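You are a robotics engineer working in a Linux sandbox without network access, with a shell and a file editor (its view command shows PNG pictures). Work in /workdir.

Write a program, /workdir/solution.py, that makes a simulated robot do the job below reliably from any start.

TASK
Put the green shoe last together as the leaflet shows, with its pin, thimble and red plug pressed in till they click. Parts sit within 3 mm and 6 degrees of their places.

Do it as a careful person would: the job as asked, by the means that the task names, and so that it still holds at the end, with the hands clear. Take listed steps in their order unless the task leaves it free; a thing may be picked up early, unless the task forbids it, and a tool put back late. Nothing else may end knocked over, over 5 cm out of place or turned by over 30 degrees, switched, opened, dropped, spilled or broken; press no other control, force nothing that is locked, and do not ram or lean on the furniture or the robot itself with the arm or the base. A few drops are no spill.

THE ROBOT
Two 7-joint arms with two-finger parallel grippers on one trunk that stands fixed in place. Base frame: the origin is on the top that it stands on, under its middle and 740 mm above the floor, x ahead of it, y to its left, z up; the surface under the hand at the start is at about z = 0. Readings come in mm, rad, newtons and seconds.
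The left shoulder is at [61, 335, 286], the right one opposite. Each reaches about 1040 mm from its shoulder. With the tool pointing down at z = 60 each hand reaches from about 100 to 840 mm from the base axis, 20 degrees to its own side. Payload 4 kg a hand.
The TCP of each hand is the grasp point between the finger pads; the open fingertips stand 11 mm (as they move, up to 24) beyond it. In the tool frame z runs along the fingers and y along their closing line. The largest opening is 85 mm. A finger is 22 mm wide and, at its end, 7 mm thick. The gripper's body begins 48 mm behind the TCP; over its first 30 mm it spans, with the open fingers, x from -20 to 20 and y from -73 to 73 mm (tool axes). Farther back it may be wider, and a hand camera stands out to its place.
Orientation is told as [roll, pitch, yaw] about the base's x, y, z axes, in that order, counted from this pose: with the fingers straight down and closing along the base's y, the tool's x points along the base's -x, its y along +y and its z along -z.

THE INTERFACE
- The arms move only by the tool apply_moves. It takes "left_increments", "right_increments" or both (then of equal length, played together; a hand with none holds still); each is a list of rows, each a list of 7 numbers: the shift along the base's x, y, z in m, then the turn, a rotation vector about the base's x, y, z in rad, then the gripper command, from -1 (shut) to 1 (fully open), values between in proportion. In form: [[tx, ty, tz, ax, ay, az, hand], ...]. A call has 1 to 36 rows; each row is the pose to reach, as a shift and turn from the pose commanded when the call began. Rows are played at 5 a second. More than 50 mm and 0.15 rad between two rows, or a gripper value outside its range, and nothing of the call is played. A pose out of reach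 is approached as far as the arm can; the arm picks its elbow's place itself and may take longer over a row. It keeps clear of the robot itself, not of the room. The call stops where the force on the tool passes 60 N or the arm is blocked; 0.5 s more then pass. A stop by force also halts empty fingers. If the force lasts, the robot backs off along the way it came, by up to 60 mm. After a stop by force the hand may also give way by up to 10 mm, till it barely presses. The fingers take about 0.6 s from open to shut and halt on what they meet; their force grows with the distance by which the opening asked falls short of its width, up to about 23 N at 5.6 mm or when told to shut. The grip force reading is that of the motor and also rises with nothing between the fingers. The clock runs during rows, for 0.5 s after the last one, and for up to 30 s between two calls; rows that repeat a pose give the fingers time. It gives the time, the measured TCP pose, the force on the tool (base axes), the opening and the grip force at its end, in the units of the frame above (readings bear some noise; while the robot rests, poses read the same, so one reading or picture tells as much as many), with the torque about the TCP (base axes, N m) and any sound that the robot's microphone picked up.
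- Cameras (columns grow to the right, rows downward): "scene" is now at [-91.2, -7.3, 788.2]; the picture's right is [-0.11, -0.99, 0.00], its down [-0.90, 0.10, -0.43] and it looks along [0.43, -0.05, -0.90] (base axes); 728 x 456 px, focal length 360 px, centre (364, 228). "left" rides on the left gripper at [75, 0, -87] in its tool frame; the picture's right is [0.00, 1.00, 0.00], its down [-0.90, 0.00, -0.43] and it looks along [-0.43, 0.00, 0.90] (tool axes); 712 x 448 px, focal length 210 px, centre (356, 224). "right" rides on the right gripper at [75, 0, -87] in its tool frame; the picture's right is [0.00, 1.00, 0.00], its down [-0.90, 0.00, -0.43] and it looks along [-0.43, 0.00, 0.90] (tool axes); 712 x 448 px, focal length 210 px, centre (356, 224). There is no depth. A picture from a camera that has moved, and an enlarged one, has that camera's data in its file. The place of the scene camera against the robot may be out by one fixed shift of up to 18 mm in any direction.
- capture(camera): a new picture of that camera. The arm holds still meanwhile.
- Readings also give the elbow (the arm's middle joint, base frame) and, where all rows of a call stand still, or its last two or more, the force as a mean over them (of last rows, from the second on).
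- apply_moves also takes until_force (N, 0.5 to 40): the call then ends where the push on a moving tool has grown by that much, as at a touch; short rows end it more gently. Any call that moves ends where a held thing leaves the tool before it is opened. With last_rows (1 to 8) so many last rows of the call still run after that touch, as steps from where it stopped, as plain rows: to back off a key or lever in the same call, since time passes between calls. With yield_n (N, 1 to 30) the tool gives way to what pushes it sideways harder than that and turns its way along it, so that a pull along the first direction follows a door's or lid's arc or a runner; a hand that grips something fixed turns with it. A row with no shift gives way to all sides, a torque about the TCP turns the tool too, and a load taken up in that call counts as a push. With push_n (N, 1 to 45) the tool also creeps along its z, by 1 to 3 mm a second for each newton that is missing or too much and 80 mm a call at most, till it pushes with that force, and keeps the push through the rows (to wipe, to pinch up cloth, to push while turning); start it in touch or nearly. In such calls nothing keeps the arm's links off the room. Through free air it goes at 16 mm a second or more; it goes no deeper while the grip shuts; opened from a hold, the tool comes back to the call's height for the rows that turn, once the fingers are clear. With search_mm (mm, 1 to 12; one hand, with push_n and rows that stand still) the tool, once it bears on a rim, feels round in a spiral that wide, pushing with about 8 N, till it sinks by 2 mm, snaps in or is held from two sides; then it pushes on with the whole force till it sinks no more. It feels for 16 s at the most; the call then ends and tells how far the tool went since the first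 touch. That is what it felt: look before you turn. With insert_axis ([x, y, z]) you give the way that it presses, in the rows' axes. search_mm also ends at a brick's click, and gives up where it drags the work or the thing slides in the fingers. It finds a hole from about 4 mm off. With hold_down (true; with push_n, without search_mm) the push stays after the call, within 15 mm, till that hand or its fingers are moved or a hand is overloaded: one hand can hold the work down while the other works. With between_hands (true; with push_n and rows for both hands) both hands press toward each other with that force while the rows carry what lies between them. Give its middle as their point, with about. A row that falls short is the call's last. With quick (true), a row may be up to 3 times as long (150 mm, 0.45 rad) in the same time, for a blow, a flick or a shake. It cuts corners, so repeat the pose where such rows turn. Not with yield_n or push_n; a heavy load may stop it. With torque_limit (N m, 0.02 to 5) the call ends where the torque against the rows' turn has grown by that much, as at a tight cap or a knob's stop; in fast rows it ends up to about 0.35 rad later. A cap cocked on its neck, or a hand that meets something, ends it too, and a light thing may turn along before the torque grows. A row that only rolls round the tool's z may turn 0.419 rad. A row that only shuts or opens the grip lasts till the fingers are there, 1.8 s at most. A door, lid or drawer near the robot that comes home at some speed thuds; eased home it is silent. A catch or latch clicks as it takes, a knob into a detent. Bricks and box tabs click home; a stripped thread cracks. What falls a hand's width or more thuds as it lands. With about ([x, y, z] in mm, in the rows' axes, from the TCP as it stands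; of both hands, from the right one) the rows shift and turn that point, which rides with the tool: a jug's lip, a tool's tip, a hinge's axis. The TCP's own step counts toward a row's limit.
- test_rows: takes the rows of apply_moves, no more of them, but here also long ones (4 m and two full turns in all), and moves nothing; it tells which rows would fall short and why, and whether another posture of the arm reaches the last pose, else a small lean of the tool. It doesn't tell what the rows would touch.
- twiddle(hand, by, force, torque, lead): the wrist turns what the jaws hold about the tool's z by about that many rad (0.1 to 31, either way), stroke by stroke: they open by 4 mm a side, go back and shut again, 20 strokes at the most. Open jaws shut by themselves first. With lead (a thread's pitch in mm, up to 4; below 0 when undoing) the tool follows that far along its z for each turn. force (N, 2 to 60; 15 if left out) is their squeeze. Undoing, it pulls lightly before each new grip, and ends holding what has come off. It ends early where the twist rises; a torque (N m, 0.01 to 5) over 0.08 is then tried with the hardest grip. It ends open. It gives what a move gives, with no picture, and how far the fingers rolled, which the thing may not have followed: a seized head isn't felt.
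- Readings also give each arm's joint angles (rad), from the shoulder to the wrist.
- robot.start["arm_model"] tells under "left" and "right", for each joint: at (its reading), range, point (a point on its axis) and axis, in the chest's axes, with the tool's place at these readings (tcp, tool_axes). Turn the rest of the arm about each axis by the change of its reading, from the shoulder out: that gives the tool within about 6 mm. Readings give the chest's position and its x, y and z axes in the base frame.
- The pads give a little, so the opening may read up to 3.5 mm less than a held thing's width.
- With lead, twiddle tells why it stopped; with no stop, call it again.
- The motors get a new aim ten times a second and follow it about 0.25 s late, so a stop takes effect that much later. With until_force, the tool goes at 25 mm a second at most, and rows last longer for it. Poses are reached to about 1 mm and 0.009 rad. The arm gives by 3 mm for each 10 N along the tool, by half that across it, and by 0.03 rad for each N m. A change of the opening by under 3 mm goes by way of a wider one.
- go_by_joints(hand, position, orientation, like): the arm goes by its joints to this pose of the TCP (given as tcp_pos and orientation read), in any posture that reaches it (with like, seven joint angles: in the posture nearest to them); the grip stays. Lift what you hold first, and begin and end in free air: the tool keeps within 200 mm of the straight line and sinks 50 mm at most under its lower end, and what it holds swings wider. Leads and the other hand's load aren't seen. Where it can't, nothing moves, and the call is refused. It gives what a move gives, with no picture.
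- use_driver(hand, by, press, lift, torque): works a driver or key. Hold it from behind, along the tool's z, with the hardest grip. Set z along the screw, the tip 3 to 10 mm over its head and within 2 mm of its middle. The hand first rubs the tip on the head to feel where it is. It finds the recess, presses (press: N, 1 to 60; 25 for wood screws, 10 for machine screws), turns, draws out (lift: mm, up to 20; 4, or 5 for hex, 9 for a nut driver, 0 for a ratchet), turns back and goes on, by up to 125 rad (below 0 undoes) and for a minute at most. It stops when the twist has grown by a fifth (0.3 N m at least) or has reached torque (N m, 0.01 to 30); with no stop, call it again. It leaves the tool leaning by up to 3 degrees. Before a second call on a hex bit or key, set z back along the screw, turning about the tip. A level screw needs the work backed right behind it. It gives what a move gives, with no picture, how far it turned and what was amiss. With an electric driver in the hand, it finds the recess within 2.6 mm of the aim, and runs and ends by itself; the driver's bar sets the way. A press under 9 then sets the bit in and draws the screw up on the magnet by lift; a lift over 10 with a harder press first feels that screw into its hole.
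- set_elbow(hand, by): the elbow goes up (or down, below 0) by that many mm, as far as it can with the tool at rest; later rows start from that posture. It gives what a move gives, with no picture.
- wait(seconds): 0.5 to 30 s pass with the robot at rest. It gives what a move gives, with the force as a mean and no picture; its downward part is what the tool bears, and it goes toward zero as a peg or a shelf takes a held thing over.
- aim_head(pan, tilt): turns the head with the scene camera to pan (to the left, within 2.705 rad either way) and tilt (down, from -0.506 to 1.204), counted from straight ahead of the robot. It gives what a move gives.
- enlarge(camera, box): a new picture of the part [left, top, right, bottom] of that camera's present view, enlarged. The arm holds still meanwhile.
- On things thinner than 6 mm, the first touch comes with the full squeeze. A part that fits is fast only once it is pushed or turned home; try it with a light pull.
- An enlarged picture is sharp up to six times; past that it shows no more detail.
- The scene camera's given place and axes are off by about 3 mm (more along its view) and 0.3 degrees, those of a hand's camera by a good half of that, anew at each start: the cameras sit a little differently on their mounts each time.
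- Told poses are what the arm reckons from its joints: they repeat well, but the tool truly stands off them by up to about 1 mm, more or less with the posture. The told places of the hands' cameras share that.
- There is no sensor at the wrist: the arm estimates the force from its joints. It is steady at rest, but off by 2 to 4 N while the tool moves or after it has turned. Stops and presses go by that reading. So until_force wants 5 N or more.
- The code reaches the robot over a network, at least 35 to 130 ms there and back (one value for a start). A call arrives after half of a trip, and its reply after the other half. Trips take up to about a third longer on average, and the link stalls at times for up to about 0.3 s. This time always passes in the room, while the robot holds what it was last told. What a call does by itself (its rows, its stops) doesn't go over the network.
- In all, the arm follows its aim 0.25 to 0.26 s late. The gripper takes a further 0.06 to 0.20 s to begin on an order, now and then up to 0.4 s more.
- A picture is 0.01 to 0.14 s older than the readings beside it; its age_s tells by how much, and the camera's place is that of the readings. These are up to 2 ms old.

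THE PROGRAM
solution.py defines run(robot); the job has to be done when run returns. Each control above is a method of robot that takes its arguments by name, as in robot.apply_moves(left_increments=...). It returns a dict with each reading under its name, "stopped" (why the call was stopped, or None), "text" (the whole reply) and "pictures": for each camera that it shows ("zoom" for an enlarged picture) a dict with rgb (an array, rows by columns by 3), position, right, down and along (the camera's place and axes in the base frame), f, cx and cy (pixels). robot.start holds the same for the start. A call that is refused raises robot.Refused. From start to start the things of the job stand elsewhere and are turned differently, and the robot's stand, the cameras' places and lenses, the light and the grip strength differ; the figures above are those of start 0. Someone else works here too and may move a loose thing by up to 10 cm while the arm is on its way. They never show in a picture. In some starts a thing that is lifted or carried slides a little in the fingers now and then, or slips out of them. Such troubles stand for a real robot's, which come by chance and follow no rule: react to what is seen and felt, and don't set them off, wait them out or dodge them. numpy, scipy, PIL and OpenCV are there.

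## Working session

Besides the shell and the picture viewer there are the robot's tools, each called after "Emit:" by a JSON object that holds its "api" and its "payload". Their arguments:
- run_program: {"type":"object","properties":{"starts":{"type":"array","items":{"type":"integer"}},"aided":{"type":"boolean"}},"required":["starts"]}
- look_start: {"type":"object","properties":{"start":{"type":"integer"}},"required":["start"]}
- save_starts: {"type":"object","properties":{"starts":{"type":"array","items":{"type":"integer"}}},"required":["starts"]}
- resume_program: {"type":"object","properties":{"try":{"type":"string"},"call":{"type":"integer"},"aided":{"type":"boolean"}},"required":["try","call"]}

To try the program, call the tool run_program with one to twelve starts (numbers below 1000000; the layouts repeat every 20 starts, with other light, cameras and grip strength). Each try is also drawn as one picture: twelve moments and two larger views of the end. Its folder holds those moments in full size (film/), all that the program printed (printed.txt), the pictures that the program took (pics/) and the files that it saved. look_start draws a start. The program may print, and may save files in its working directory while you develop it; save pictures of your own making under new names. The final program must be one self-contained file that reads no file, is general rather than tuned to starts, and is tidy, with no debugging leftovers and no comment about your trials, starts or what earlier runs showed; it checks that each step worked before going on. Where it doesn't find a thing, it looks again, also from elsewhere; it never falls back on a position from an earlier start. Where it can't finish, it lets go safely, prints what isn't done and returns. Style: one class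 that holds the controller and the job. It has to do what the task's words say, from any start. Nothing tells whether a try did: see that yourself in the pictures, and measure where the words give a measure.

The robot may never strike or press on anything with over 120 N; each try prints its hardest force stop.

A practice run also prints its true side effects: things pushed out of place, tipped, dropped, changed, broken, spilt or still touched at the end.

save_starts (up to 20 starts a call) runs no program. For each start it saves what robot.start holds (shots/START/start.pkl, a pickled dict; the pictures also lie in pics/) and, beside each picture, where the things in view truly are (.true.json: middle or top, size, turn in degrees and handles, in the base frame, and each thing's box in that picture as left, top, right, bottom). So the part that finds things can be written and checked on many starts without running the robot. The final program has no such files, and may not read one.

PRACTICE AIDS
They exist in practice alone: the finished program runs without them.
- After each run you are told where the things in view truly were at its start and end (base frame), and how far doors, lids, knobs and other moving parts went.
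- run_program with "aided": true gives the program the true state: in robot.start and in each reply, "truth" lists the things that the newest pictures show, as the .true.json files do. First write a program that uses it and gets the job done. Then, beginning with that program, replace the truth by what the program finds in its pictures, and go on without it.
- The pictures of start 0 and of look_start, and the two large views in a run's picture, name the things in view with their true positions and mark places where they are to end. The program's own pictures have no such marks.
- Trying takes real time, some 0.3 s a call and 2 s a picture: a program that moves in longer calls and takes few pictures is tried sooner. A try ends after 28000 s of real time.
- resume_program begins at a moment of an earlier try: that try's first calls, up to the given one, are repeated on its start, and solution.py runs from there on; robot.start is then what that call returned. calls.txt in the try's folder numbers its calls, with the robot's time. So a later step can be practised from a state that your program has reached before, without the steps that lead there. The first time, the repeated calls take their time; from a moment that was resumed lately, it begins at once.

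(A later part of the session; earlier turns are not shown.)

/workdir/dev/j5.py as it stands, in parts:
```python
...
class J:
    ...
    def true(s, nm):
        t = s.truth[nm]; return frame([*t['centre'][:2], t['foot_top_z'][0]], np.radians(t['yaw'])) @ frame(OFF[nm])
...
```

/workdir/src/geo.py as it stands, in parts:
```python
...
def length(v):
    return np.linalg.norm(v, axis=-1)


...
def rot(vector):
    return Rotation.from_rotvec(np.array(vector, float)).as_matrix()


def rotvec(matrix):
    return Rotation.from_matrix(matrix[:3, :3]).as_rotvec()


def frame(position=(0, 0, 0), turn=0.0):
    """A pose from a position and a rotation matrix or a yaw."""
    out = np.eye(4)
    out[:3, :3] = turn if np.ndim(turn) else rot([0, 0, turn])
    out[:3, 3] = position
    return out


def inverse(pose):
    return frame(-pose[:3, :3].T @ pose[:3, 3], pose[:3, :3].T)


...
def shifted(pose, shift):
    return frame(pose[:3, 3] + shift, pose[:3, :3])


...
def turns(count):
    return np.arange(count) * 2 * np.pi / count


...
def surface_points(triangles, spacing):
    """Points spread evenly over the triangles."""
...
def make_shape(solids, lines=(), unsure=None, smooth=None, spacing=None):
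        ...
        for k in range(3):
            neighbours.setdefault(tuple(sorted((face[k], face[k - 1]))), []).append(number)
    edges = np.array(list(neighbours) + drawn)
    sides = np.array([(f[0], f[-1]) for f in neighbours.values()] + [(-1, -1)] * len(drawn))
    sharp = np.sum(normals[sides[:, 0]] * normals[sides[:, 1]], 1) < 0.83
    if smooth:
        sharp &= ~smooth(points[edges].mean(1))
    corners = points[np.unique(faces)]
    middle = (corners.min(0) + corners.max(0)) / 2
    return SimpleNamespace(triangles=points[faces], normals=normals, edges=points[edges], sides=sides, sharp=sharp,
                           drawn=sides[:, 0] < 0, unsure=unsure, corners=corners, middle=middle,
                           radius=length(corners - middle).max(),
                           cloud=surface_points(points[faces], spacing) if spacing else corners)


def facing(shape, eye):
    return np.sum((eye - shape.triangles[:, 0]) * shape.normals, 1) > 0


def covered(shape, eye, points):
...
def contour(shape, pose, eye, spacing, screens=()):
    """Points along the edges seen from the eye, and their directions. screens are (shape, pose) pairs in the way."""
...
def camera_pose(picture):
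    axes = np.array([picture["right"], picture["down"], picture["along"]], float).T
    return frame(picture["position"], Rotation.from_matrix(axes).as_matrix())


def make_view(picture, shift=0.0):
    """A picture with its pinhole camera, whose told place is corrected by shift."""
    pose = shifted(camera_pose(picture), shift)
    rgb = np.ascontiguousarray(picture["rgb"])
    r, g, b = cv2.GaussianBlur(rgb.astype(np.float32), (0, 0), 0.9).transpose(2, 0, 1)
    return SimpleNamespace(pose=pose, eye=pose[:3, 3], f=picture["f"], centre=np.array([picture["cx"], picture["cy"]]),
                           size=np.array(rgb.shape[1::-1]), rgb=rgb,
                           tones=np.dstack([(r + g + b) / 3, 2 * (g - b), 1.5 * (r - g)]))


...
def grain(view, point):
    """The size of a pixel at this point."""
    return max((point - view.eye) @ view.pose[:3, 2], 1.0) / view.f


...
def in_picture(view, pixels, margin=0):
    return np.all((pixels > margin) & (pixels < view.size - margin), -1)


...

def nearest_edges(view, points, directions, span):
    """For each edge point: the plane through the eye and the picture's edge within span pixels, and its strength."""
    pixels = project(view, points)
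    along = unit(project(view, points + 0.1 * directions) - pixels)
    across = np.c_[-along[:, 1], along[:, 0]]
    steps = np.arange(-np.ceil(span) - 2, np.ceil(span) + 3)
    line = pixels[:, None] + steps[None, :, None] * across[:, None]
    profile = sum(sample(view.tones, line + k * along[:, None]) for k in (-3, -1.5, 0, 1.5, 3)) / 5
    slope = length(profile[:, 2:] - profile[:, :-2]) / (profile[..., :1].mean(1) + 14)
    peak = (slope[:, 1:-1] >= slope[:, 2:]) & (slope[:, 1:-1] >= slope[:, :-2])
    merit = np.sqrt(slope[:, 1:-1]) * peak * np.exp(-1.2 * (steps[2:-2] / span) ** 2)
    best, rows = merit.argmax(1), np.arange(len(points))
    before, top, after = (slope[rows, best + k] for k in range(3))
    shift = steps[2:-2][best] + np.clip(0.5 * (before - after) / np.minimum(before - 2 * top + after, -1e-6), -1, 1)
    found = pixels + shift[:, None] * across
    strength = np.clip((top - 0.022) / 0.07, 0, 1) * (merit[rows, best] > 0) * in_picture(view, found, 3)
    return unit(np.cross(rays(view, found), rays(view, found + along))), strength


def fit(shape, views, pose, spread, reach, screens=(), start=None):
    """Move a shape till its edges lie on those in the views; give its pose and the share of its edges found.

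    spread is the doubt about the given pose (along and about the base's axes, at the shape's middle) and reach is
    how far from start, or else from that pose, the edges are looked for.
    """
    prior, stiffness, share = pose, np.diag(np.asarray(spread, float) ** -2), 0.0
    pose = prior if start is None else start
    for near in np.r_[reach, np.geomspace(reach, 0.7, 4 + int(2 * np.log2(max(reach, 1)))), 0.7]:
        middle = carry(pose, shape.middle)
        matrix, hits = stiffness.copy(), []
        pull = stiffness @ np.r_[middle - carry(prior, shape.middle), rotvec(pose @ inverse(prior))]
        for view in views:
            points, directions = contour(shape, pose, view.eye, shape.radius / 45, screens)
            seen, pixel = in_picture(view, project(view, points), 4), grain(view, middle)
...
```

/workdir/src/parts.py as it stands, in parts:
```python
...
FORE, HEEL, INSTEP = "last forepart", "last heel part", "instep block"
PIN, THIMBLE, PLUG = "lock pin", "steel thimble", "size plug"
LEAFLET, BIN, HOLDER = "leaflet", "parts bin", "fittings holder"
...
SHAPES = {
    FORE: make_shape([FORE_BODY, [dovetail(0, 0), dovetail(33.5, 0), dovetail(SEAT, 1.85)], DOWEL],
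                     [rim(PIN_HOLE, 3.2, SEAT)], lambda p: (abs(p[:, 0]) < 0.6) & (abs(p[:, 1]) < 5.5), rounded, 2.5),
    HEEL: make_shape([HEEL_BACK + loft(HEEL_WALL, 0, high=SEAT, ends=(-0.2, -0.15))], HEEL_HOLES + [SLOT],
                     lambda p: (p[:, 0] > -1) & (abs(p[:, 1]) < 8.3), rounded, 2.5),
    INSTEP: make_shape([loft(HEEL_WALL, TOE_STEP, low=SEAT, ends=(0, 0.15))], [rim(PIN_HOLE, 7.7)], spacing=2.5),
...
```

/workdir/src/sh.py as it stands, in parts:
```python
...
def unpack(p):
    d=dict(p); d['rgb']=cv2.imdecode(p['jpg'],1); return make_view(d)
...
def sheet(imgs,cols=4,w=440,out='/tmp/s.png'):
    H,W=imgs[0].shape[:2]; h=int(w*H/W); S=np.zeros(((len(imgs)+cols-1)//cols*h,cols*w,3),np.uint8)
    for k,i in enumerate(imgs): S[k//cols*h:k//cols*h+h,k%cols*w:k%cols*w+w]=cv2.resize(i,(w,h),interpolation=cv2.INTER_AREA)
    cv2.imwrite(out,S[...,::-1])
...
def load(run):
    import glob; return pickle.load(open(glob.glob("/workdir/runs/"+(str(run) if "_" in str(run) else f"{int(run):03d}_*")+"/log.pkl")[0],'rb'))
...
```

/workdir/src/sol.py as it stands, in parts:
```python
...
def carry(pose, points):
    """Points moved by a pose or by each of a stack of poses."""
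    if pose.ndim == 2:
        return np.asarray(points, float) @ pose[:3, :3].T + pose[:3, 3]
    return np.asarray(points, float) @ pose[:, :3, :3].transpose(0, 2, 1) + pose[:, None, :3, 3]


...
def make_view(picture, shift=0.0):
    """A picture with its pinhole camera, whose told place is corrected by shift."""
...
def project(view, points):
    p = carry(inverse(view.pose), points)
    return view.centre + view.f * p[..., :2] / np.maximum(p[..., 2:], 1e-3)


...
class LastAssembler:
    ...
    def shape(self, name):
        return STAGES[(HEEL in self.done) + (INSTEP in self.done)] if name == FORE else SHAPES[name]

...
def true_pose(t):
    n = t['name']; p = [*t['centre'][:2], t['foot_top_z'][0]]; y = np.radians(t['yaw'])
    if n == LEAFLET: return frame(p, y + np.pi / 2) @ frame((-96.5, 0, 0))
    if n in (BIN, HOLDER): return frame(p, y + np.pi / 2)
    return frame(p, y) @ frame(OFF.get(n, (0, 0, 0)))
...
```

View /tmp/s.png

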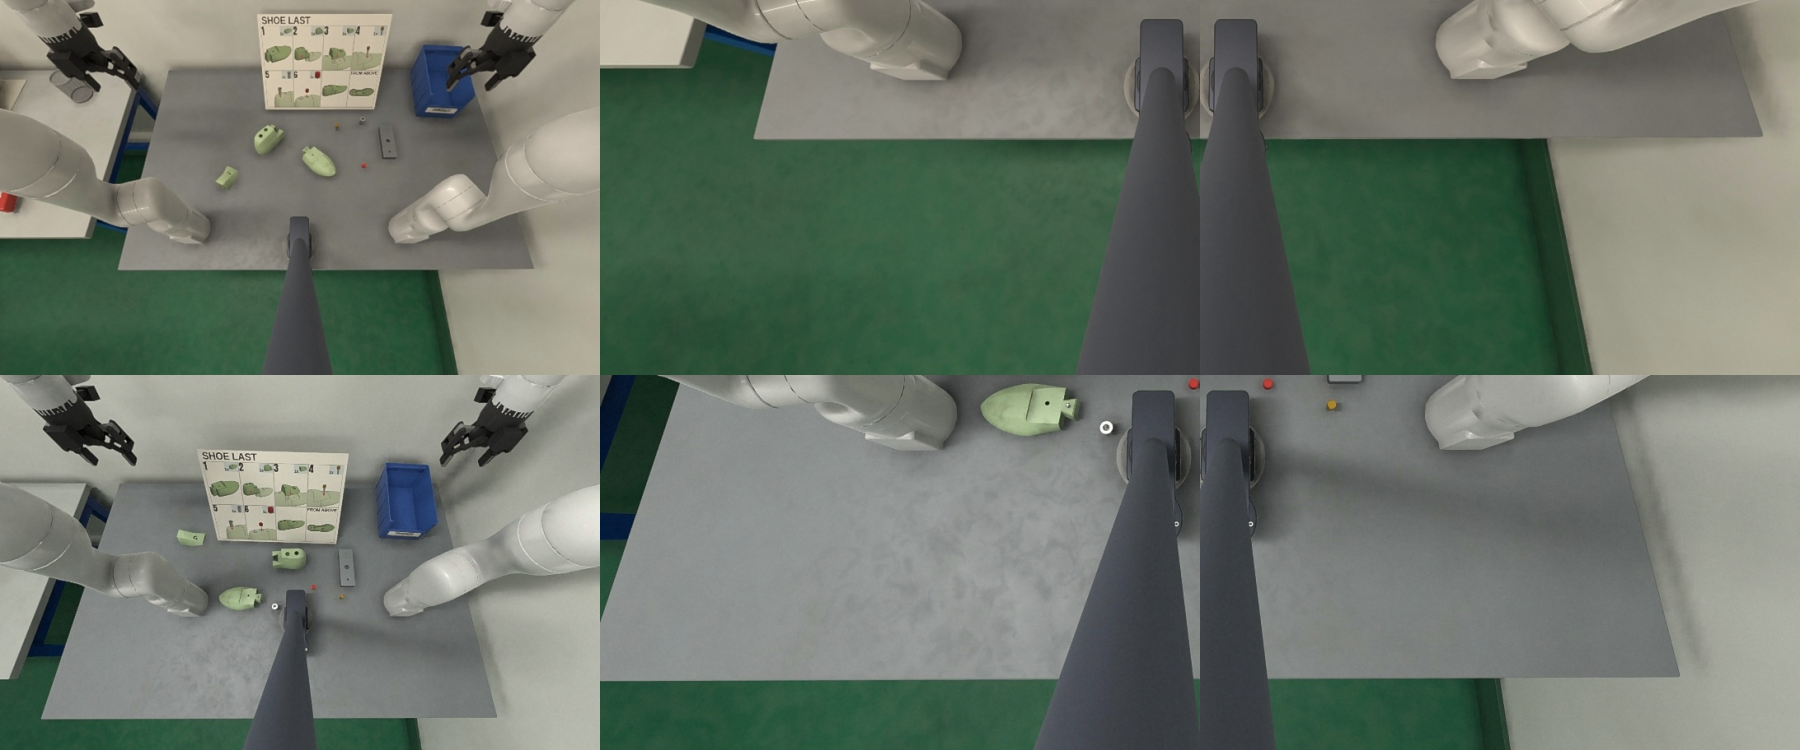

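```bash
cd /workdir/src; python3 - <<'E'
from sh import *
import glob
for d in sorted(glob.glob('/workdir/runs/011_*')):
    L=load(d.split('/')[-1])
    w=[l for l in L if l['tag']=='whole']
    print(d[-7:], len(L), [(round(l['pic']['f']), l['pic']['position'].round()) for l in w], len([l for l in L if l['tag']=='tile']))
L=load('011_start27'); w=[l for l in L if l['tag']=='whole'][0]
for n,t in w['truth'].items(): print(t)
print([l['tag'] for l in L])
E
ls /workdir/shots/0 /workdir/shots/0/pics; cat /workdir/runs/010_start15/printed.txt | head -150
```

```text
start15 27 [(294, array([-98.,  -0., 783.]))] 4
start20 15 [(346, array([-98.,  -0., 783.]))] 4
start21 15 [(368, array([-97.,   0., 783.]))] 4
start22 15 [(372, array([-98.,   0., 783.]))] 4
start23 15 [(334, array([-98.,   0., 783.]))] 4
start24 15 [(314, array([-98.,   0., 783.]))] 4
start25 15 [(281, array([-97.,   0., 783.]))] 4
start26 15 [(327, array([-98.,  -0., 783.]))] 4
start27 15 [(288, array([-98.,  -0., 783.]))] 4
start28 15 [(274, array([-98.,   0., 783.]))] 4
start29 15 [(293, array([-97.,  -0., 783.]))] 4
start30 15 [(306, array([-97.,  -0., 783.]))] 4
{'name': 'last forepart', 'centre': [71.0, 178.0, 23.0], 'size': [136.0, 75.0, 45.0], 'yaw': 82.0, 'tilt': 0, 'foot_top_z': [0.0, 45.0]}
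{'name': 'last heel part', 'centre': [201.0, 23.0, 39.0], 'size': [109.0, 63.0, 78.0], 'yaw': 94.0, 'tilt': 0, 'foot_top_z': [0.0, 78.0]}
{'name': 'instep block', 'centre': [289.0, 367.0, 21.0], 'size': [76.0, 54.0, 42.0], 'yaw': -96.0, 'tilt': 0, 'foot_top_z': [0.0, 42.0]}
{'name': 'lock pin', 'centre': [72.0, -145.0, 17.0], 'size': [13.0, 13.0, 34.0], 'yaw': -109.0, 'tilt': 0, 'foot_top_z': [0.0, 34.0]}
{'name': 'steel thimble', 'centre': [40.0, 66.0, 16.0], 'size': [18.0, 18.0, 32.0], 'yaw': 14.0, 'tilt': 0, 'foot_top_z': [0.0, 32.0]}
{'name': 'size plug', 'centre': [108.0, -57.0, 7.0], 'size': [14.0, 14.0, 13.0], 'yaw': -87.0, 'tilt': 0, 'foot_top_z': [0.0, 13.0]}
{'name': 'leaflet', 'centre': [370.0, 66.0, 133.0], 'size': [420.0, 193.0, 265.0], 'yaw': -92.0, 'tilt': 0, 'foot_top_z': [0.0, 265.0]}
{'name': 'fittings holder', 'centre': [176.0, -170.0, 8.0], 'size': [48.0, 132.0, 16.0], 'yaw': -90.0, 'tilt': 0, 'foot_top_z': [0.0, 16.0]}
{'name': 'parts bin', 'centre': [401.0, -375.0, 63.0], 'size': [150.0, 235.0, 125.0], 'yaw': -94.0, 'tilt': 0, 'foot_top_z': [0.0, 125.0], 'handles': [[287.0, -367.0, 65.0]]}
['pads0', 'pads', 'pads', 'pads', 'pads', 'pads0', 'pads', 'pads', 'pads', 'pads', 'whole', 'tile', 'tile', 'tile', 'tile']
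/workdir/shots/0:
pics
start.pkl

/workdir/shots/0/pics:
000_left.json
000_left.png
000_left.true.json
000_right.json
000_right.png
000_right.true.json
000_scene.json
000_scene.png
000_scene.true.json
[12] t=15.3 GRASP last forepart left [293. -69.  20.] tilt 0.0 twist [-1.36] cpu 3.1
  [16/5] measure last fore 0.87 moved [ 2.8 -1.4  0.7] [ 0.  -0.   0.6] z 0.7
  [18/6] measure last fore 0.87 moved [-0.3  0.3  0.1] [-0.  0. -0.] z 0.8
  [23/7] load last fore 0.88 moved [ 2.  -2.6 -0.1] [-0.6 -0.5 -0.9] z 24.7
  set down at [290. -30.   0.] r[  0.   0. -60.]
  [25/8] load last fore 0.93 moved [-0.5 -0.6  0.1] [-0.2  0.3  0. ] z 24.8
  [30/9] measure last fore 0.96 moved [ 0.7 -0.4 -0.2] [ 0.   0.  -0.1] z 0.8
[34] t=56.3 GRASP last heel part left [368. 120.  44.] tilt 0.0 twist [-0.04] cpu 0.1
  [36/10] measure last heel 0.98 moved [1.1 2.5 0.9] [ 0.  -0.  -0.2] z 0.9
  [38/11] measure last heel 0.95 moved [-0.   0.1  0.1] [ 0.  -0.  -0.1] z 1.0
  [43/12] load last heel 0.95 moved [1.  2.1 0.2] [ 0.1 -0.2  0.2] z 25.9
  [46/13] load last heel 0.93 moved [ 0.4 -0.  -0.1] [ 0.1 -0.   0.1] z 63.1
  [47/14] measure last fore 0.89 moved [ 0.5  0.2 -0. ] [0. 0. 0.] z 0.8
  [48/15] measure last fore 0.85 moved [-0.  -0.1  0.1] [ 0.  0. -0.] z 0.9
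  [51/16] load last heel 0.93 moved [-0.3  0.1  0. ] [ 0.  -0.  -0.1] z 40.0
  [54/17] load last heel 0.92 moved [-0.4  1.  -0. ] [-4.1 -2.4  0.2] z 37.2
  [54] slide left [True, 5.45, 5.32] F [-0.4, 2.7, -1.2]
  [56/18] load last heel 0.93 moved [-0.1 -0.1  0.1] [-0.1 -0.2  0. ] z 39.2
  [59/19] load last heel 0.93 moved [ 0.4 -0.  -0.1] [0.1 0.1 0.1] z 31.7
  [59] slide left [True, 0.61, -0.15] F [-1.2, -1.9, -0.2]
  [61/20] load last heel 0.95 moved [-0.4 -0.2 -0. ] [-0.  -0.1 -0.1] z 1.3
  [61] slide left [True, 0.59, 1.92] F [-0.8, -0.2, 0.1]
[68] t=93.8 GRASP instep block left [228. 248.  26.] tilt -15.0 twist [0.01] cpu 0.1
  [70/22] measure instep bl 0.92 moved [0.3 2.8 1. ] [ 0.  -0.  -0.3] z -35.0
  [72/23] measure instep bl 0.91 moved [-0.1  0.1  0.5] [ 0. -0.  0.] z -34.5
  [77/24] load instep bl 0.87 moved [ 0.4  0.8 -0.2] [-0.3 -0.1  0.1] z -11.9
  [80/25] load instep bl 0.88 moved [ 0.4  0.3 -0.2] [-0.2  0.2  0.1] z 80.2
  [81/26] measure last fore 0.86 moved [ 0.8 -0.9  0.2] [-0.  -0.  -0.2] z 1.1
  [82/27] measure last fore 0.86 moved [-0.2  0.1  0. ] [ 0.  -0.   0.1] z 1.1
  [86/28] load instep bl 0.81 moved [ 0.1  0.2 -0. ] [-0.1  0.2  0.1] z 13.4
  [88/29] load instep bl 0.78 moved [-0.1 -0.1 -0. ] [0.  0.1 0.1] z 4.6
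  [88] slide left [True, 0.28, -0.42] F [-0.6, -0.3, -1.3]
  [90/30] load instep bl 0.73 moved [ 0.1 -0.  -0. ] [ 0. -0.  0.] z 1.1
  [90] slide left [True, 0.12, 1.54] F [-0.5, 1.5, 3.6]
[97] t=128.0 GRASP lock pin right [ 433. -138.   51.] tilt 0.0 twist [0.] cpu 2.4
  [100/32] measure lock pin 0.85 moved [ 0.1  0.4 -0.2] [-0.   0.   0.6] z -0.2
  [102/33] measure lock pin 0.87 moved [-0.3 -0.2 -0.2] [-0.  0.  0.] z -0.4
  [107/34] load lock pin 0.91 moved [-0.3  0.1 -0.4] [-0.8 -0.6 -1.3] z 24.4
  [109/35] load lock pin 0.90 moved [ 0.2  0.2 -0.1] [-0.   0.2  0. ] z 81.5
  [110/36] measure last fore 0.91 moved [-1.9 -1.  -0.3] [-0.   0.  -0.1] z 0.7
  [111/37] measure last fore 0.77 moved [ 0.7 -0.3 -0. ] [-0.   0.  -0.3] z 0.7
  [114/38] load lock pin 0.98 moved [-1.2 -1.5 -1.5] [-2.   1.5  1.5] z 50.3
  [117/39] load lock pin 0.97 moved [-0.2  0.2 -0. ] [-0. -0. -0.] z 45.3
  [117] slide right [True, 0.29, 1.5] F [0.1, -0.7, 4.4]
  [119/40] load lock pin 0.95 moved [-0.7 -0.7  0.5] [-2.9  3.1 -1.1] z 45.4
  [119] slide right [True, 2.39, 7.58] F [-0.6, -1.1, 15.6]
  [121/41] load lock pin 0.98 moved [-0. -0.  0.] [ 0. -0.  0.] z 51.1
  [123/42] load lock pin 0.98 moved [ 0.4 -0.1 -0. ] [-0.   0.1  0. ] z 45.2
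  [123] slide right [True, 0.43, 1.46] F [1.1, -0.1, 2.9]
  [125/43] load lock pin 0.94 moved [-0.6 -0.4  0.8] [-2.6  0.6 -1. ] z 45.4
  [125] slide right [True, 1.72, 7.67] F [1.0, -1.7, 15.1]
  [127/44] load lock pin 0.95 moved [0.3 0.8 0.4] [ 1.6 -0.6 -0.8] z 51.7
  [130/45] load lock pin 0.91 moved [-0.2 -0.2  0. ] [-0. -0.  0.] z 45.8
  [130] slide right [True, 0.29, 2.04] F [-0.1, -0.4, 5.6]
  [132/46] load lock pin 0.95 moved [-0.2 -0.2  0. ] [0.1 0.1 0. ] z 45.0
  [132] slide right [True, 0.28, 7.18] F [0.7, -1.6, 14.2]
  [134/47] load lock pin 0.92 moved [-0.2 -0.3  0.1] [ 0.3  0.1 -0. ] z 51.9
  [137/48] load lock pin 0.95 moved [-0.1  0.3 -0.1] [-0. -0.  0.] z 45.0
  [137] slide right [True, 0.32, 1.26] F [0.3, -0.3, 2.8]
  [139/49] load lock pin 0.89 moved [ 0.1 -0.4  0. ] [0.1 0.1 0. ] z 44.1
  [139] slide right [True, 0.41, 6.37] F [1.0, 0.9, 13.7]
  [141/50] load lock pin 0.95 moved [-0.1 -0.3  0.1] [ 0.3  0.3 -0. ] z 52.2
  [143/51] load lock pin 0.94 moved [-0.1  0.3 -0. ] [-0.1  0.   0. ] z 44.2
  [143] slide right [True, 0.36, 0.38] F [0.5, 0.8, 2.0]
  [145/52] load lock pin 0.88 moved [ 0.  -0.2  0. ] [-0.  0. -0.] z 43.4
  [145] slide right [True, 0.15, 5.59] F [0.0, 0.4, 13.6]
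  [147/53] load lock pin 0.93 moved [-0.3 -0.4  0.1] [ 0.2  0.1 -0. ] z 51.7
  [150/54] load lock pin 0.93 moved [-0.   0.1 -0. ] [-0.1  0.   0. ] z 44.1
  [150] slide right [True, 0.17, 0.33] F [0.7, -1.5, 0.8]
  [152/55] load lock pin 0.90 moved [0.2 0.3 3.1] [-5.1  8.9  0.6] z 45.6
  [152] slide right [True, 5.12, 7.85] F [0.9, 1.4, 2.2]
  [154/56] load lock pin 0.94 moved [-0.5 -0.   0.1] [-0.1 -0.1  0. ] z 52.4
  [157/57] load lock pin 0.96 moved [-0.4  0.   0.1] [-0.1 -0.1  0. ] z 46.3
  [157] slide right [True, 0.42, 2.5] F [-0.3, 1.5, 5.4]
  [159/58] load lock pin 0.92 moved [0.1 0.  0. ] [-0.2  0.1 -0. ] z 51.4
  [161/59] load lock pin 0.93 moved [ 0.5 -0.2  0. ] [-0.1  0.2 -0. ] z 46.5
  [161] slide right [True, 0.55, 2.68] F [1.3, -1.6, 7.4]
  [163/60] load lock pin 0.94 moved [-0.1  0.2  0. ] [-0.2 -0.   0. ] z 51.6
  [165/61] load lock pin 0.97 moved [-0.1  0.1  0. ] [-0.2  0.   0. ] z 46.7
  [165] slide right [True, 0.17, 2.89] F [0.0, 0.2, 6.5]
  [167/62] load lock pin 0.93 moved [ 0.1 -0.1  0.1] [-0.1  0.1 -0. ] z 51.8
  [169/63] load lock pin 0.93 moved [-0.1 -0.1  0.1] [-0.1  0.   0. ] z 46.6
  [169] slide right [True, 0.17, 2.87] F [-0.4, -2.5, 5.3]
  [171/64] load lock pin 0.95 moved [ 0.1  0.1 -0. ] [-0.2  0.1  0. ] z 51.8
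  [173/65] load lock pin 0.89 moved [-0.2  0.1  0.1] [-0.1 -0.   0. ] z 44.2
  [173] slide right [True, 0.27, 0.42] F [-0.2, 2.0, 0.5]
  [175/66] load lock pin 0.96 moved [ 0.2 -0.1  0. ] [-0.1  0.1  0. ] z 38.4
  [175] slide right [True, 0.27, 0.66] F [-0.6, -1.4, 2.7]
  [180] press right ['lock pin', -4, 6.83] F [-1.8, -4.7, 8.7]
   >> 181 apply_moves ['heard: snap']
  [181] press right ['lock pin', -2, 4.93] F [-1.9, -4.5, 8.3]
  [182] press right ['lock pin', 0, 4.03] F [-1.4, -4.6, 11.3]
  [183] press right ['lock pin', 2, 3.83] F [-2.1, -5.6, 16.1]
  [184] press right ['lock pin', 4, 3.83] F [-2.7, -6.7, 20.8]
  [185] press right ['lock pin', 6, 3.73] F [-3.8, -7.7, 25.7]
  [186] press right ['lock pin', 8, 3.73] F [-4.9, -8.7, 30.5]
  [187] press right ['lock pin', 10, 3.63] F [-5.4, -9.4, 35.2]
  [188] press right ['lock pin', 12, 3.53] F [-6.3, -10.1, 39.8]
[193] t=220.5 GRASP steel thimble right [ 461. -233.   50.] tilt 0.0 twist [0.1] cpu 0.9
  [195/68] measure steel thi 0.88 moved [-0.4  0.5 -0.5] [-0.   0.   0.9] z -0.5
  [197/69] measure steel thi 0.92 moved [-0.3 -0.  -0.6] [-0.   0.  -0.1] z -1.1
  [202/70] load steel thi 0.97 moved [-0.6  0.2  0.1] [-0.8 -0.4  0. ] z 24.1
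  [205/71] load steel thi 0.94 moved [ 0.3  0.1 -0.1] [-0.1 -0.3  0. ] z 98.3
  [206/72] measure last fore 0.81 moved [-4.8  2.2 -0.3] [ 0.   0.  -1.3] z 0.4
  [207/73] measure last fore 0.82 moved [-0.1 -0.1  0. ] [ 0.   0.  -0.1] z 0.4
  [210/74] load steel thi 0.90 moved [ 0.3 -0.1 -0.1] [ 0.1 -0.1  0. ] z 80.8
  [212/75] load steel thi 0.94 moved [-0.4  0.4 -0. ] [ 0.2 -0.1  0. ] z 75.3
  [212] slide right [True, 0.59, 2.14] F [-0.7, -1.9, 4.8]
  [214/76] load steel thi 0.93 moved [ 0.1 -0.4  0. ] [ 0.3 -0.   0. ] z 55.3
  [214] slide right [True, 0.51, 0.17] F [-1.2, 0.9, 0.0]
  [219] press right ['steel thimble', -4, 3.85] F [0.1, 0.5, -0.2]
  [220] press right ['steel thimble', -2, 1.75] F [0.2, 0.0, -0.2]
  [221] press right ['steel thimble', 0, 0.15] F [0.4, 0.2, 1.4]
   >> 222 apply_moves ['heard: snap']
  [222] press right ['steel thimble', 2, -1.05] F [0.3, -0.7, 2.9]
  [223] press right ['steel thimble', 4, -1.15] F [-0.3, -1.9, 7.2]
  [224] press right ['steel thimble', 6, -1.25] F [-0.8, -2.6, 11.9]
  [225] press right ['steel thimble', 8, -1.35] F [-1.6, -3.3, 16.4]
  [226] press right ['steel thimble', 10, -1.45] F [-2.0, -3.9, 18.3]
  [227] press right ['steel thimble', 12, -1.45] F [-2.7, -5.4, 21.6]
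[233] t=268.1 GRASP size plug right [ 281. -226.   33.] tilt -15.0 twist [-0.03] cpu 0.4
  [235/78] measure size plug 0.93 moved [ 0.2  0.7 -0.2] [-0.   0.   1.3] z -0.2
  [237/79] measure size plug 0.97 moved [-0.6  0.1 -0.2] [-0.   0.   0.1] z -0.5
the size plug is not between the fingers
[243] t=282.7 GRASP size plug left [ 308. -162.   32.] tilt 0.0 twist [-0.88] cpu 0.8
  [246/80] measure size plug 0.94 moved [ 3.6 -0.   0. ] [ 0.  -0.  -1.5] z 0.0
  [248/81] measure size plug 0.96 moved [-0.3  0.3  0.2] [ 0.  -0.   0.2] z 0.2
  [253/82] load size plug 0.55 moved [ 0.9 -0.3  0. ] [-0.1  0.  -0. ] z 25.2
the size plug cannot be made out in the fingers
[259] t=307.4 GRASP size plug left [ 311. -163.   32.] tilt 0.0 twist [-0.9] cpu 0.8
  [262/83] measure size plug 0.94 moved [ 3.  -0.1 -0. ] [ 0.  -0.  -1.7] z -0.0
  [264/84] measure size plug 0.97 moved [-0.1  0.5  0.3] [ 0.  -0.   0.3] z 0.3
  [269/85] load size plug 0.78 moved [ 2.2 -0.6 -0.4] [-3.8 -4.2 -0.3] z 25.2
  [272/86] load size plug 1.00 moved [-0.  -0.8  0. ] [-1.6  4.8  0.8] z 99.9
  [273/87] measure last fore 0.80 moved [1.7 2.2 0.4] [ 0.  -0.   0.2] z 0.8
  [274/88] measure last fore 0.84 moved [-0.2 -0.2  0.2] [ 0.  -0.  -0.3] z 1.0
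  [277/89] load size plug 1.00 moved [-0.1  0.2  0.1] [-0.1 -0.   0. ] z 82.2
  [279/90] load size plug 1.00 moved [0.1 0.2 0.1] [0.1 0.1 0. ] z 74.8
  [279] slide left [True, 0.23, 1.0] F [0.2, 2.0, 3.0]
  [281/91] load size plug 1.00 moved [ 0. -0.  0.] [0.1 0.1 0. ] z 74.9
  [281] slide left [True, 0.08, 1.04] F [-0.3, 0.1, 2.9]
  [286] press left ['size plug', -4, 4.77] F [0.2, -0.7, 0.0]
  [287] press left ['size plug', -2, 4.37] F [0.1, 1.2, 2.7]
  [288] press left ['size plug', 0, 2.77] F [0.1, 1.4, 6.7]
  [289] press left ['size plug', 2, 2.17] F [0.0, 1.8, 8.1]
  [290] press left ['size plug', 4, -0.53] F [-1.3, 1.3, 7.6]
   >> 291 apply_moves ['heard: snap']
  [291] press left ['size plug', 6, -2.23] F [-0.5, 1.7, 7.6]
  [292] press left ['size plug', 8, -2.53] F [-1.6, 2.4, 11.0]
  [293] press left ['size plug', 10, -2.83] F [-2.5, 3.0, 15.8]
```

```bash
cd /workdir/src; python3 - <<'E'
from sh import *
L=load('011_start27'); 
ims=[unpack(l['pic']).rgb for l in L if l['tag']=='tile'][:2]
L=load('011_start22'); 
ims+=[unpack(l['pic']).rgb for l in L if l['tag']=='tile'][:2]
sheet(ims,2,728)
E
```

```text
(no output)
```

View /tmp/s.png

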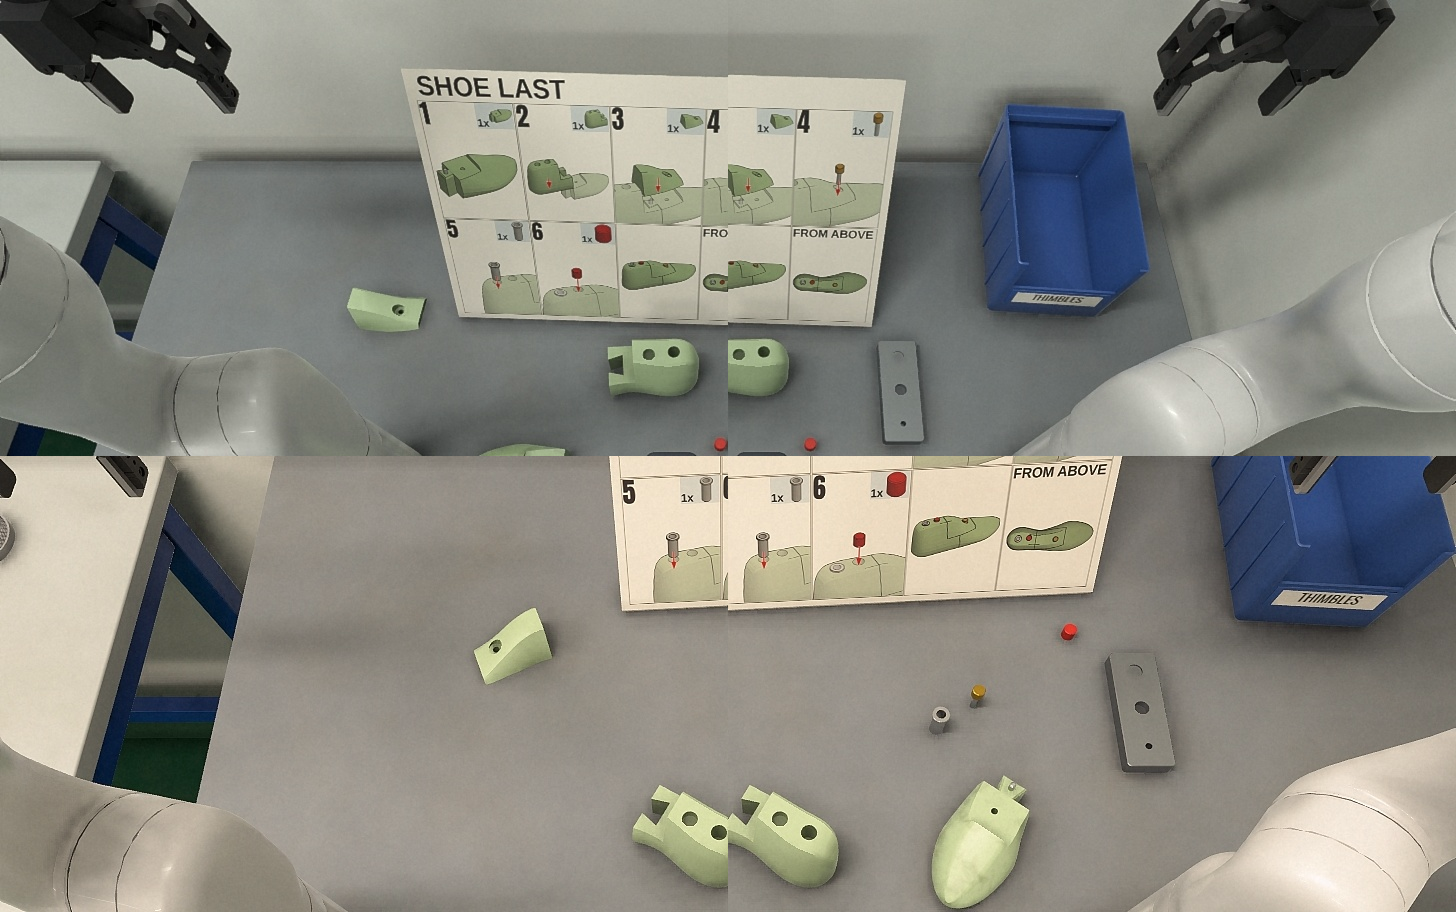

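```bash
cd /workdir/src; cat > off.py <<'E'
from sh import *
import glob
def mosaic(run):
    L=load(run); w=[l for l in L if l['tag']=='whole'][0]; v=unpack(w['pic'])
    big=cv2.resize(v.rgb,None,fx=2,fy=2,interpolation=cv2.INTER_CUBIC)
    for l in L:
        if l['tag']=='tile':
            t=unpack(l['pic']); k=2*v.f/t.f
            M=np.array([[k,0,2*v.centre[0]-k*t.centre[0]+.5*k-.5],[0,k,2*v.centre[1]-k*t.centre[1]+.5*k-.5]])
            a=cv2.warpAffine(t.rgb,M,big.shape[1::-1]); m=cv2.warpAffine(np.ones(t.rgb.shape[:2],np.float32),M,big.shape[1::-1])>.999
            big[m]=a[m]
    p=dict(w['pic']); p.update(rgb=big,f=2*v.f,cx=2*v.centre[0],cy=2*v.centre[1])
    return p,{n:true_pose(t) for n,t in w['truth'].items() if n in SHAPES}
RUNS=[d.split('/')[-1] for d in sorted(glob.glob('/workdir/runs/011_*'))]
E
python3 - <<'E'
from off import *
for run in RUNS:
    p,T=mosaic(run); v=make_view(p)
    g=np.array([(x,y,0) for x in range(60,300,10) for y in range(-250,250,10)])
    px=project(v,g).astype(int); tab=np.median(v.rgb[px[:,1],px[:,0]],0)
    rel=cv2.GaussianBlur(v.rgb.astype(np.float32),(0,0),0.9)/tab
    out=[]
    for n,key in ((FORE,lambda c:c[:,1]/c[:,2]),(HEEL,lambda c:c[:,1]/c[:,2]),(PIN,lambda c:c[:,0]/c[:,2]),(PLUG,lambda c:c[:,0]/c[:,1]),(BIN,lambda c:c[:,2]/c[:,0]),(LEAFLET,lambda c:c.sum(1))):
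        if n not in T: out.append('-'); continue
        u=project(v,carry(T[n],SHAPES[n].middle)).astype(int); r=22 if n!=LEAFLET else 80
        c=rel[max(0,u[1]-r):u[1]+r,u[0]-r:u[0]+r].reshape(-1,3)+.02; k=key(c); 
        sel=np.argsort(-k)[:{PIN:30,PLUG:40}.get(n,len(k)//2)]; c=np.median(c[sel],0)
        out.append(f"{n[-5:]} {c[1]:.2f} {np.log(c[0]/c[1]):+.2f} {np.log(c[2]/c[1]):+.2f}")
    print(run[-2:],tab,' | '.join(out))
E
```

```text
15 [125. 122. 114.] epart 1.53 -0.08 -0.23 |  part 1.14 -0.10 -0.28 | k pin 0.92 +0.25 -0.93 |  plug 0.51 +1.10 -0.14 | s bin 0.51 -0.46 +0.60 | aflet 1.65 +0.04 -0.06
20 [118. 124. 127.] epart 1.57 -0.07 -0.24 |  part 1.53 -0.08 -0.24 | k pin 1.16 +0.26 -1.05 |  plug 0.34 +1.30 -0.11 | s bin 0.55 -0.45 +0.59 | aflet 1.79 +0.05 -0.07
21 [126. 124. 113.] epart 1.50 -0.08 -0.23 |  part 1.52 -0.07 -0.24 | k pin 0.97 +0.26 -1.16 |  plug 0.30 +1.37 -0.17 | s bin 0.53 -0.45 +0.61 | aflet 1.81 +0.04 -0.06
22 [150. 145. 136.] epart 1.50 -0.06 -0.22 |  part 1.21 -0.08 -0.24 | k pin 0.91 +0.25 -1.13 |  plug 0.37 +1.27 -0.21 | s bin 0.54 -0.42 +0.57 | aflet 1.53 +0.04 -0.06
23 [124. 119. 110.] epart 1.45 -0.08 -0.24 |  part 1.03 -0.09 -0.26 | k pin 0.85 +0.27 -1.13 |  plug 0.46 +1.22 -0.17 | s bin 0.52 -0.44 +0.60 | aflet 1.70 +0.04 -0.06
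24 [124. 119. 111.] epart 1.45 -0.08 -0.24 |  part 1.62 -0.08 -0.22 | k pin 1.01 +0.26 -1.05 |  plug 0.54 +1.14 -0.12 | s bin 0.46 -0.42 +0.58 | aflet 1.79 +0.03 -0.06
25 [130.  128.  117.5] epart 1.51 -0.07 -0.22 |  part 1.08 -0.09 -0.27 | k pin 1.33 +0.03 -0.02 |  plug 0.50 +1.11 -0.18 | s bin 0.47 -0.43 +0.60 | aflet 1.69 +0.04 -0.06
26 [94. 99. 97.] epart 1.59 -0.07 -0.27 |  part 1.29 -0.09 -0.28 | k pin 1.07 +0.29 -1.12 |  plug 0.55 +1.18 -0.15 | s bin 0.44 -0.51 +0.60 | aflet 1.82 +0.06 -0.07
27 [110. 114. 111.] epart 1.56 -0.07 -0.23 |  part 1.25 -0.09 -0.27 | k pin 1.17 +0.26 -0.97 |  plug 0.59 +1.03 -0.09 | s bin 0.63 -0.42 +0.59 | aflet 1.72 +0.06 -0.07
28 [ 96. 101. 103.] epart 1.45 -0.08 -0.26 |  part 1.23 -0.08 -0.27 | k pin 0.99 +0.27 -0.94 |  plug 0.33 +1.06 -0.10 | s bin 0.52 -0.48 +0.62 | aflet 1.85 +0.06 -0.07
29 [137. 133. 125.] epart 1.39 -0.07 -0.22 |  part 1.35 -0.07 -0.24 | k pin 0.47 +1.02 -0.25 |  plug 0.46 +1.14 -0.14 | s bin 0.52 -0.39 +0.58 | aflet 1.76 +0.04 -0.04
30 [108. 123. 131.] epart 1.49 -0.07 -0.24 |  part 1.11 -0.09 -0.26 | k pin 0.99 +0.28 -0.96 |  plug 0.53 +1.14 -0.14 | s bin 0.57 -0.47 +0.60 | aflet 1.72 +0.06 -0.07
```

```bash
cd /workdir/src; cp -r /workdir/src /workdir/dev/src_ctx3; python3 - <<'E'
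import re
g=open('geo.py').read()
g=g.replace('''def make_view(picture, shift=0.0):
    """A picture with its pinhole camera, whose told place is corrected by shift."""
    pose = shifted(camera_pose(picture), shift)
    rgb = np.ascontiguousarray(picture["rgb"])
    r, g, b = cv2.GaussianBlur(rgb.astype(np.float32), (0, 0), 0.9).transpose(2, 0, 1)
    return SimpleNamespace(pose=pose, eye=pose[:3, 3], f=picture["f"], centre=np.array([picture["cx"], picture["cy"]]),
                           size=np.array(rgb.shape[1::-1]), rgb=rgb,
                           tones=np.dstack([(r + g + b) / 3, 2 * (g - b), 1.5 * (r - g)]))
''','''def make_view(picture, shift=0.0, grey=0.0):
    """A picture with its pinhole camera, whose told place is corrected by shift; tints count from that of grey."""
    pose = shifted(camera_pose(picture), shift)
    rgb = np.ascontiguousarray(picture["rgb"])
    r, g, b = cv2.GaussianBlur(rgb.astype(np.float32), (0, 0), 0.9).transpose(2, 0, 1)
    return SimpleNamespace(pose=pose, eye=pose[:3, 3], f=picture["f"], centre=np.array([picture["cx"], picture["cy"]]),
                           size=np.array(rgb.shape[1::-1]), rgb=rgb,
                           tones=np.dstack([(r + g + b) / 3, 2 * (g - b), 1.5 * (r - g)]),
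                           tints=np.log(np.dstack([r + 3, b + 3]) / (g[..., None] + 3)) - grey)
''')
g=g.replace('''def nearest_edges(''','''def indices(view, pixels):
    """The rows and columns of the pixels, kept inside the picture."""
    return tuple(np.clip(pixels[..., k], 0, view.size[k] - 1).astype(int) for k in (1, 0))


def tint_mask(view, tint):
    return length(view.tints - tint[:2]) < tint[2]


def widened(image, pixels):
    return cv2.dilate(image.astype(np.float32), np.ones((2 * round(pixels) + 1,) * 2, np.uint8))


def edge_maps(view, slack):
    """For each of eight directions: how clear an edge runs that way within about slack pixels."""
    x, y = (cv2.Sobel(view.tones, cv2.CV_32F, *order) / (4 * view.tones[..., :1] + 56) for order in ((1, 0), (0, 1)))
    strength = np.clip((np.sqrt(np.sum(x * x + y * y, 2)) - 0.03) / 0.1, 0, 1)
    double = np.arctan2(-2 * np.sum(x * y, 2), np.sum(y * y - x * x, 2))
    maps = [widened(strength * np.maximum(np.cos(double - np.float32(angle)), 0), 0.7 * slack) for angle in turns(8)]
    return np.array([cv2.GaussianBlur(one, (0, 0), 0.5 * slack) for one in maps])


def scan(shape, tint, view, rests, spots, slack):
    """The poses, best first, in which a shape looks most like the picture: one of the rests, set on one of the spots."""
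    pixel = grain(view, spots.mean(0))
    maps, mask = edge_maps(view, slack / pixel), tint_mask(view, tint)
    near = widened(mask, 0.6 * shape.radius / pixel) * widened(maps.max(0), 0.6 * shape.radius / pixel)
    pixels = project(view, spots + carry(rests[0], shape.middle))
    spots = spots[in_picture(view, pixels) & (near[indices(view, pixels)] > 0.5)]
    cells = (spots[:, :2] // 110) @ (1, 1000)
    found = []
    for cell in np.unique(cells):
        here = spots[cells == cell]
        centre = here.mean(0)
        for rest in rests:
            points, directions = contour(shape, shifted(rest, centre), view.eye, shape.radius / 9)
            along = project(view, points + directions) - project(view, points)
            bins = np.round(np.arctan2(along[:, 1], along[:, 0]) * 8 / np.pi).astype(int) % 8
            kept = here
            for step, count in ((5, len(here) // 25 + 8), (1, 8)):
                pixels = project(view, kept[:, None] + points[::step] - centre)
                scores = np.where(in_picture(view, pixels), maps[(bins[::step], *indices(view, pixels))], 0.4).mean(1)
                order = np.argsort(-scores)[:count]
                kept, scores = kept[order], scores[order]
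            scores += 0.5 * mask[indices(view, project(view, kept[:, None] + carry(rest, shape.few)))].mean(1)
            found.append((scores.max(), shifted(rest, kept[scores.argmax()])))
    poses = []
    for _, pose in sorted(found, key=lambda one: -one[0])[:200]:
        if all(distance(shape, pose, other) > 0.5 * shape.radius for other in poses):
            poses.append(pose)
    return poses


def nearest_edges(''')
g=g.replace('''    middle = (corners.min(0) + corners.max(0)) / 2
    return SimpleNamespace(triangles=points[faces], normals=normals, edges=points[edges], sides=sides, sharp=sharp,
                           drawn=sides[:, 0] < 0, unsure=unsure, corners=corners, middle=middle,
                           radius=length(corners - middle).max(),
                           cloud=surface_points(points[faces], spacing) if spacing else corners)
''','''    middle = (corners.min(0) + corners.max(0)) / 2
    cloud = surface_points(points[faces], spacing) if spacing else corners
    return SimpleNamespace(triangles=points[faces], normals=normals, edges=points[edges], sides=sides, sharp=sharp,
                           drawn=sides[:, 0] < 0, unsure=unsure, corners=corners, middle=middle, cloud=cloud,
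                           radius=length(corners - middle).max(), few=cloud[::len(cloud) // 60 + 1])


def distance(shape, one, other):
    """How far a shape's points move from one pose to the other."""
    return length(carry(one, shape.few) - carry(other, shape.few)).max()
''')
g=g.replace('''def fit(shape, views, pose, spread, reach, screens=(), start=None):
    """Move a shape till its edges lie on those in the views; give its pose and the share of its edges found.

    spread is the doubt about the given pose (along and about the base's axes, at the shape's middle) and reach is
    how far from start, or else from that pose, the edges are looked for.
    """
''','''@@FIT@@''')
g=g[:g.index('@@FIT@@')]+'''def fit(shape, view, prior, spread, reach, screens=(), start=None, pivot=None):
    """Move a shape till its edges lie on those in the view; give its pose and the share of its edges found.

    spread is the doubt about the prior pose, along and about the base's axes, at the pivot or the shape's middle.
    Edges are looked for within reach of the start pose, or else of the prior one.
    """
    stiffness, share = np.diag(np.asarray(spread, float) ** -2), 0.0
    pose, pivot = prior if start is None else start, shape.middle if pivot is None else pivot
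    for near in np.r_[reach, np.geomspace(reach, 0.7, 4 + int(2 * np.log2(max(reach, 1)))), 0.7]:
        centre = carry(pose, pivot)
        points, directions = contour(shape, pose, view.eye, shape.radius / 45, screens)
        seen, pixel = in_picture(view, project(view, points), 4), grain(view, centre)
        if seen.sum() < 12:
            return pose, 0.0
        points = points[seen]
        planes, strength = nearest_edges(view, points, directions[seen], max(2.5, near / pixel))
        miss = np.sum(planes * (points - view.eye), 1)
        weight = strength / (1 + (miss / max(0.35 * near, pixel)) ** 2) ** 2 / (0.5 + 3 * pixel) ** 2
        slopes = np.c_[planes, np.cross(points - centre, planes)]
        pull = stiffness @ np.r_[centre - carry(prior, pivot), rotvec(pose @ inverse(prior))] + slopes.T @ (weight * miss)
        step = -np.linalg.solve(stiffness + slopes.T @ (slopes * weight[:, None]), pull)
        turn = rot(step[3:])
        pose = frame(centre + step[:3] - turn @ centre, turn) @ pose
        share = np.mean(np.minimum(1, 3 * strength) * (abs(miss) < 0.3 + pixel))
    return pose, share


def best_of(fits):
    return max(fits, key=lambda one: one[1])
'''
open('geo.py','w').write(g)
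E
python3 - <<'E'
import pickle,json,numpy as np
for st in range(20):
    s=pickle.load(open(f'/workdir/shots/{st}/start.pkl','rb')); T={}
    for c in ('scene','left','right'):
        for t in json.load(open(f'/workdir/shots/{st}/pics/000_{c}.true.json'))['things']: T[t['name']]=t
    f=lambda n:(T[n]['centre'][:2],T[n]['yaw']) if n in T else None
    print(st,np.round(s['left_tcp_pos']),np.round(s['right_tcp_pos']),'leaf',f('leaflet'),'bin',f('parts bin'),'hold',f('fittings holder'))
E
```

```text
0 [441. 130. 265.] [ 508. -369.  259.] leaf ([490.0, 94.0], -89.0) bin ([501.0, -425.0], -94.0) hold ([326.0, -260.0], -54.0)
1 [428. 168. 292.] [ 483. -249.  256.] leaf ([603.0, 5.0], -90.0) bin ([601.0, -425.0], -94.0) hold ([376.0, -220.0], -90.0)
2 [541.  49. 306.] [ 503. -507.  262.] leaf ([562.0, -129.0], -87.0) bin ([551.0, -575.0], -94.0) hold ([326.0, -370.0], -90.0)
3 [538.  82. 303.] [ 495. -318.  292.] leaf ([551.0, 1.0], -90.0) bin ([551.0, -575.0], -94.0) hold ([326.0, -370.0], -90.0)
4 [436. 146. 275.] [ 450. -305.  280.] leaf ([412.0, -1.0], -88.0) bin ([401.0, -475.0], -94.0) hold ([176.0, -270.0], -90.0)
5 [451.  93. 317.] [ 422. -343.  304.] leaf ([487.0, -50.0], -87.0) bin ([501.0, -525.0], -94.0) hold ([276.0, -320.0], -90.0)
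6 [539.  73. 354.] [ 442. -317.  295.] leaf ([523.0, -80.0], -90.0) bin ([501.0, -525.0], -94.0) hold ([276.0, -320.0], -90.0)
7 [420. 652. 287.] [374.  41. 314.] leaf ([370.0, 66.0], -92.0) bin None hold ([176.0, -170.0], -90.0)
8 [404. 219. 338.] [ 412. -204.  350.] leaf ([566.0, 87.0], -98.0) bin ([601.0, -425.0], -94.0) hold ([376.0, -220.0], -90.0)
9 [373.  49. 319.] [ 412. -356.  336.] leaf ([370.0, 85.0], -93.0) bin ([401.0, -425.0], -94.0) hold ([176.0, -220.0], -90.0)
10 [412. 204. 292.] [ 434. -153.  354.] leaf ([570.0, 84.0], -89.0) bin ([551.0, -375.0], -94.0) hold ([264.0, -117.0], -93.0)
11 [431. 161. 290.] [ 434. -151.  292.] leaf ([573.0, 70.0], -90.0) bin ([551.0, -375.0], -94.0) hold ([326.0, -170.0], -90.0)
12 [435. 150. 273.] [ 482. -251.  330.] leaf ([573.0, -30.0], -90.0) bin ([551.0, -475.0], -94.0) hold ([326.0, -270.0], -90.0)
13 [376.  -8. 270.] [ 412. -354.  280.] leaf ([461.0, 23.0], -75.0) bin ([501.0, -475.0], -94.0) hold ([276.0, -270.0], -90.0)
14 [492. 351. 342.] [372. -61. 278.] leaf ([389.0, 143.0], -83.0) bin ([401.0, -425.0], -94.0) hold ([176.0, -220.0], -90.0)
15 [449. 100. 280.] [ 473. -268.  264.] leaf ([623.0, -80.0], -90.0) bin ([601.0, -525.0], -94.0) hold ([376.0, -320.0], -90.0)
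16 [376.  -9. 348.] [ 494. -567.  255.] leaf ([573.0, -130.0], -90.0) bin ([551.0, -575.0], -94.0) hold ([326.0, -370.0], -90.0)
17 [430. 160. 336.] [ 425. -174.  346.] leaf ([497.0, 101.0], -97.0) bin ([501.0, -425.0], -94.0) hold ([276.0, -220.0], -90.0)
18 [453.  82. 282.] [ 461. -288.  349.] leaf ([623.0, -80.0], -90.0) bin ([601.0, -525.0], -94.0) hold ([376.0, -320.0], -90.0)
19 [455.  70. 260.] [ 542. -383.  254.] leaf ([523.0, -30.0], -90.0) bin ([501.0, -475.0], -94.0) hold ([276.0, -270.0], -90.0)
```

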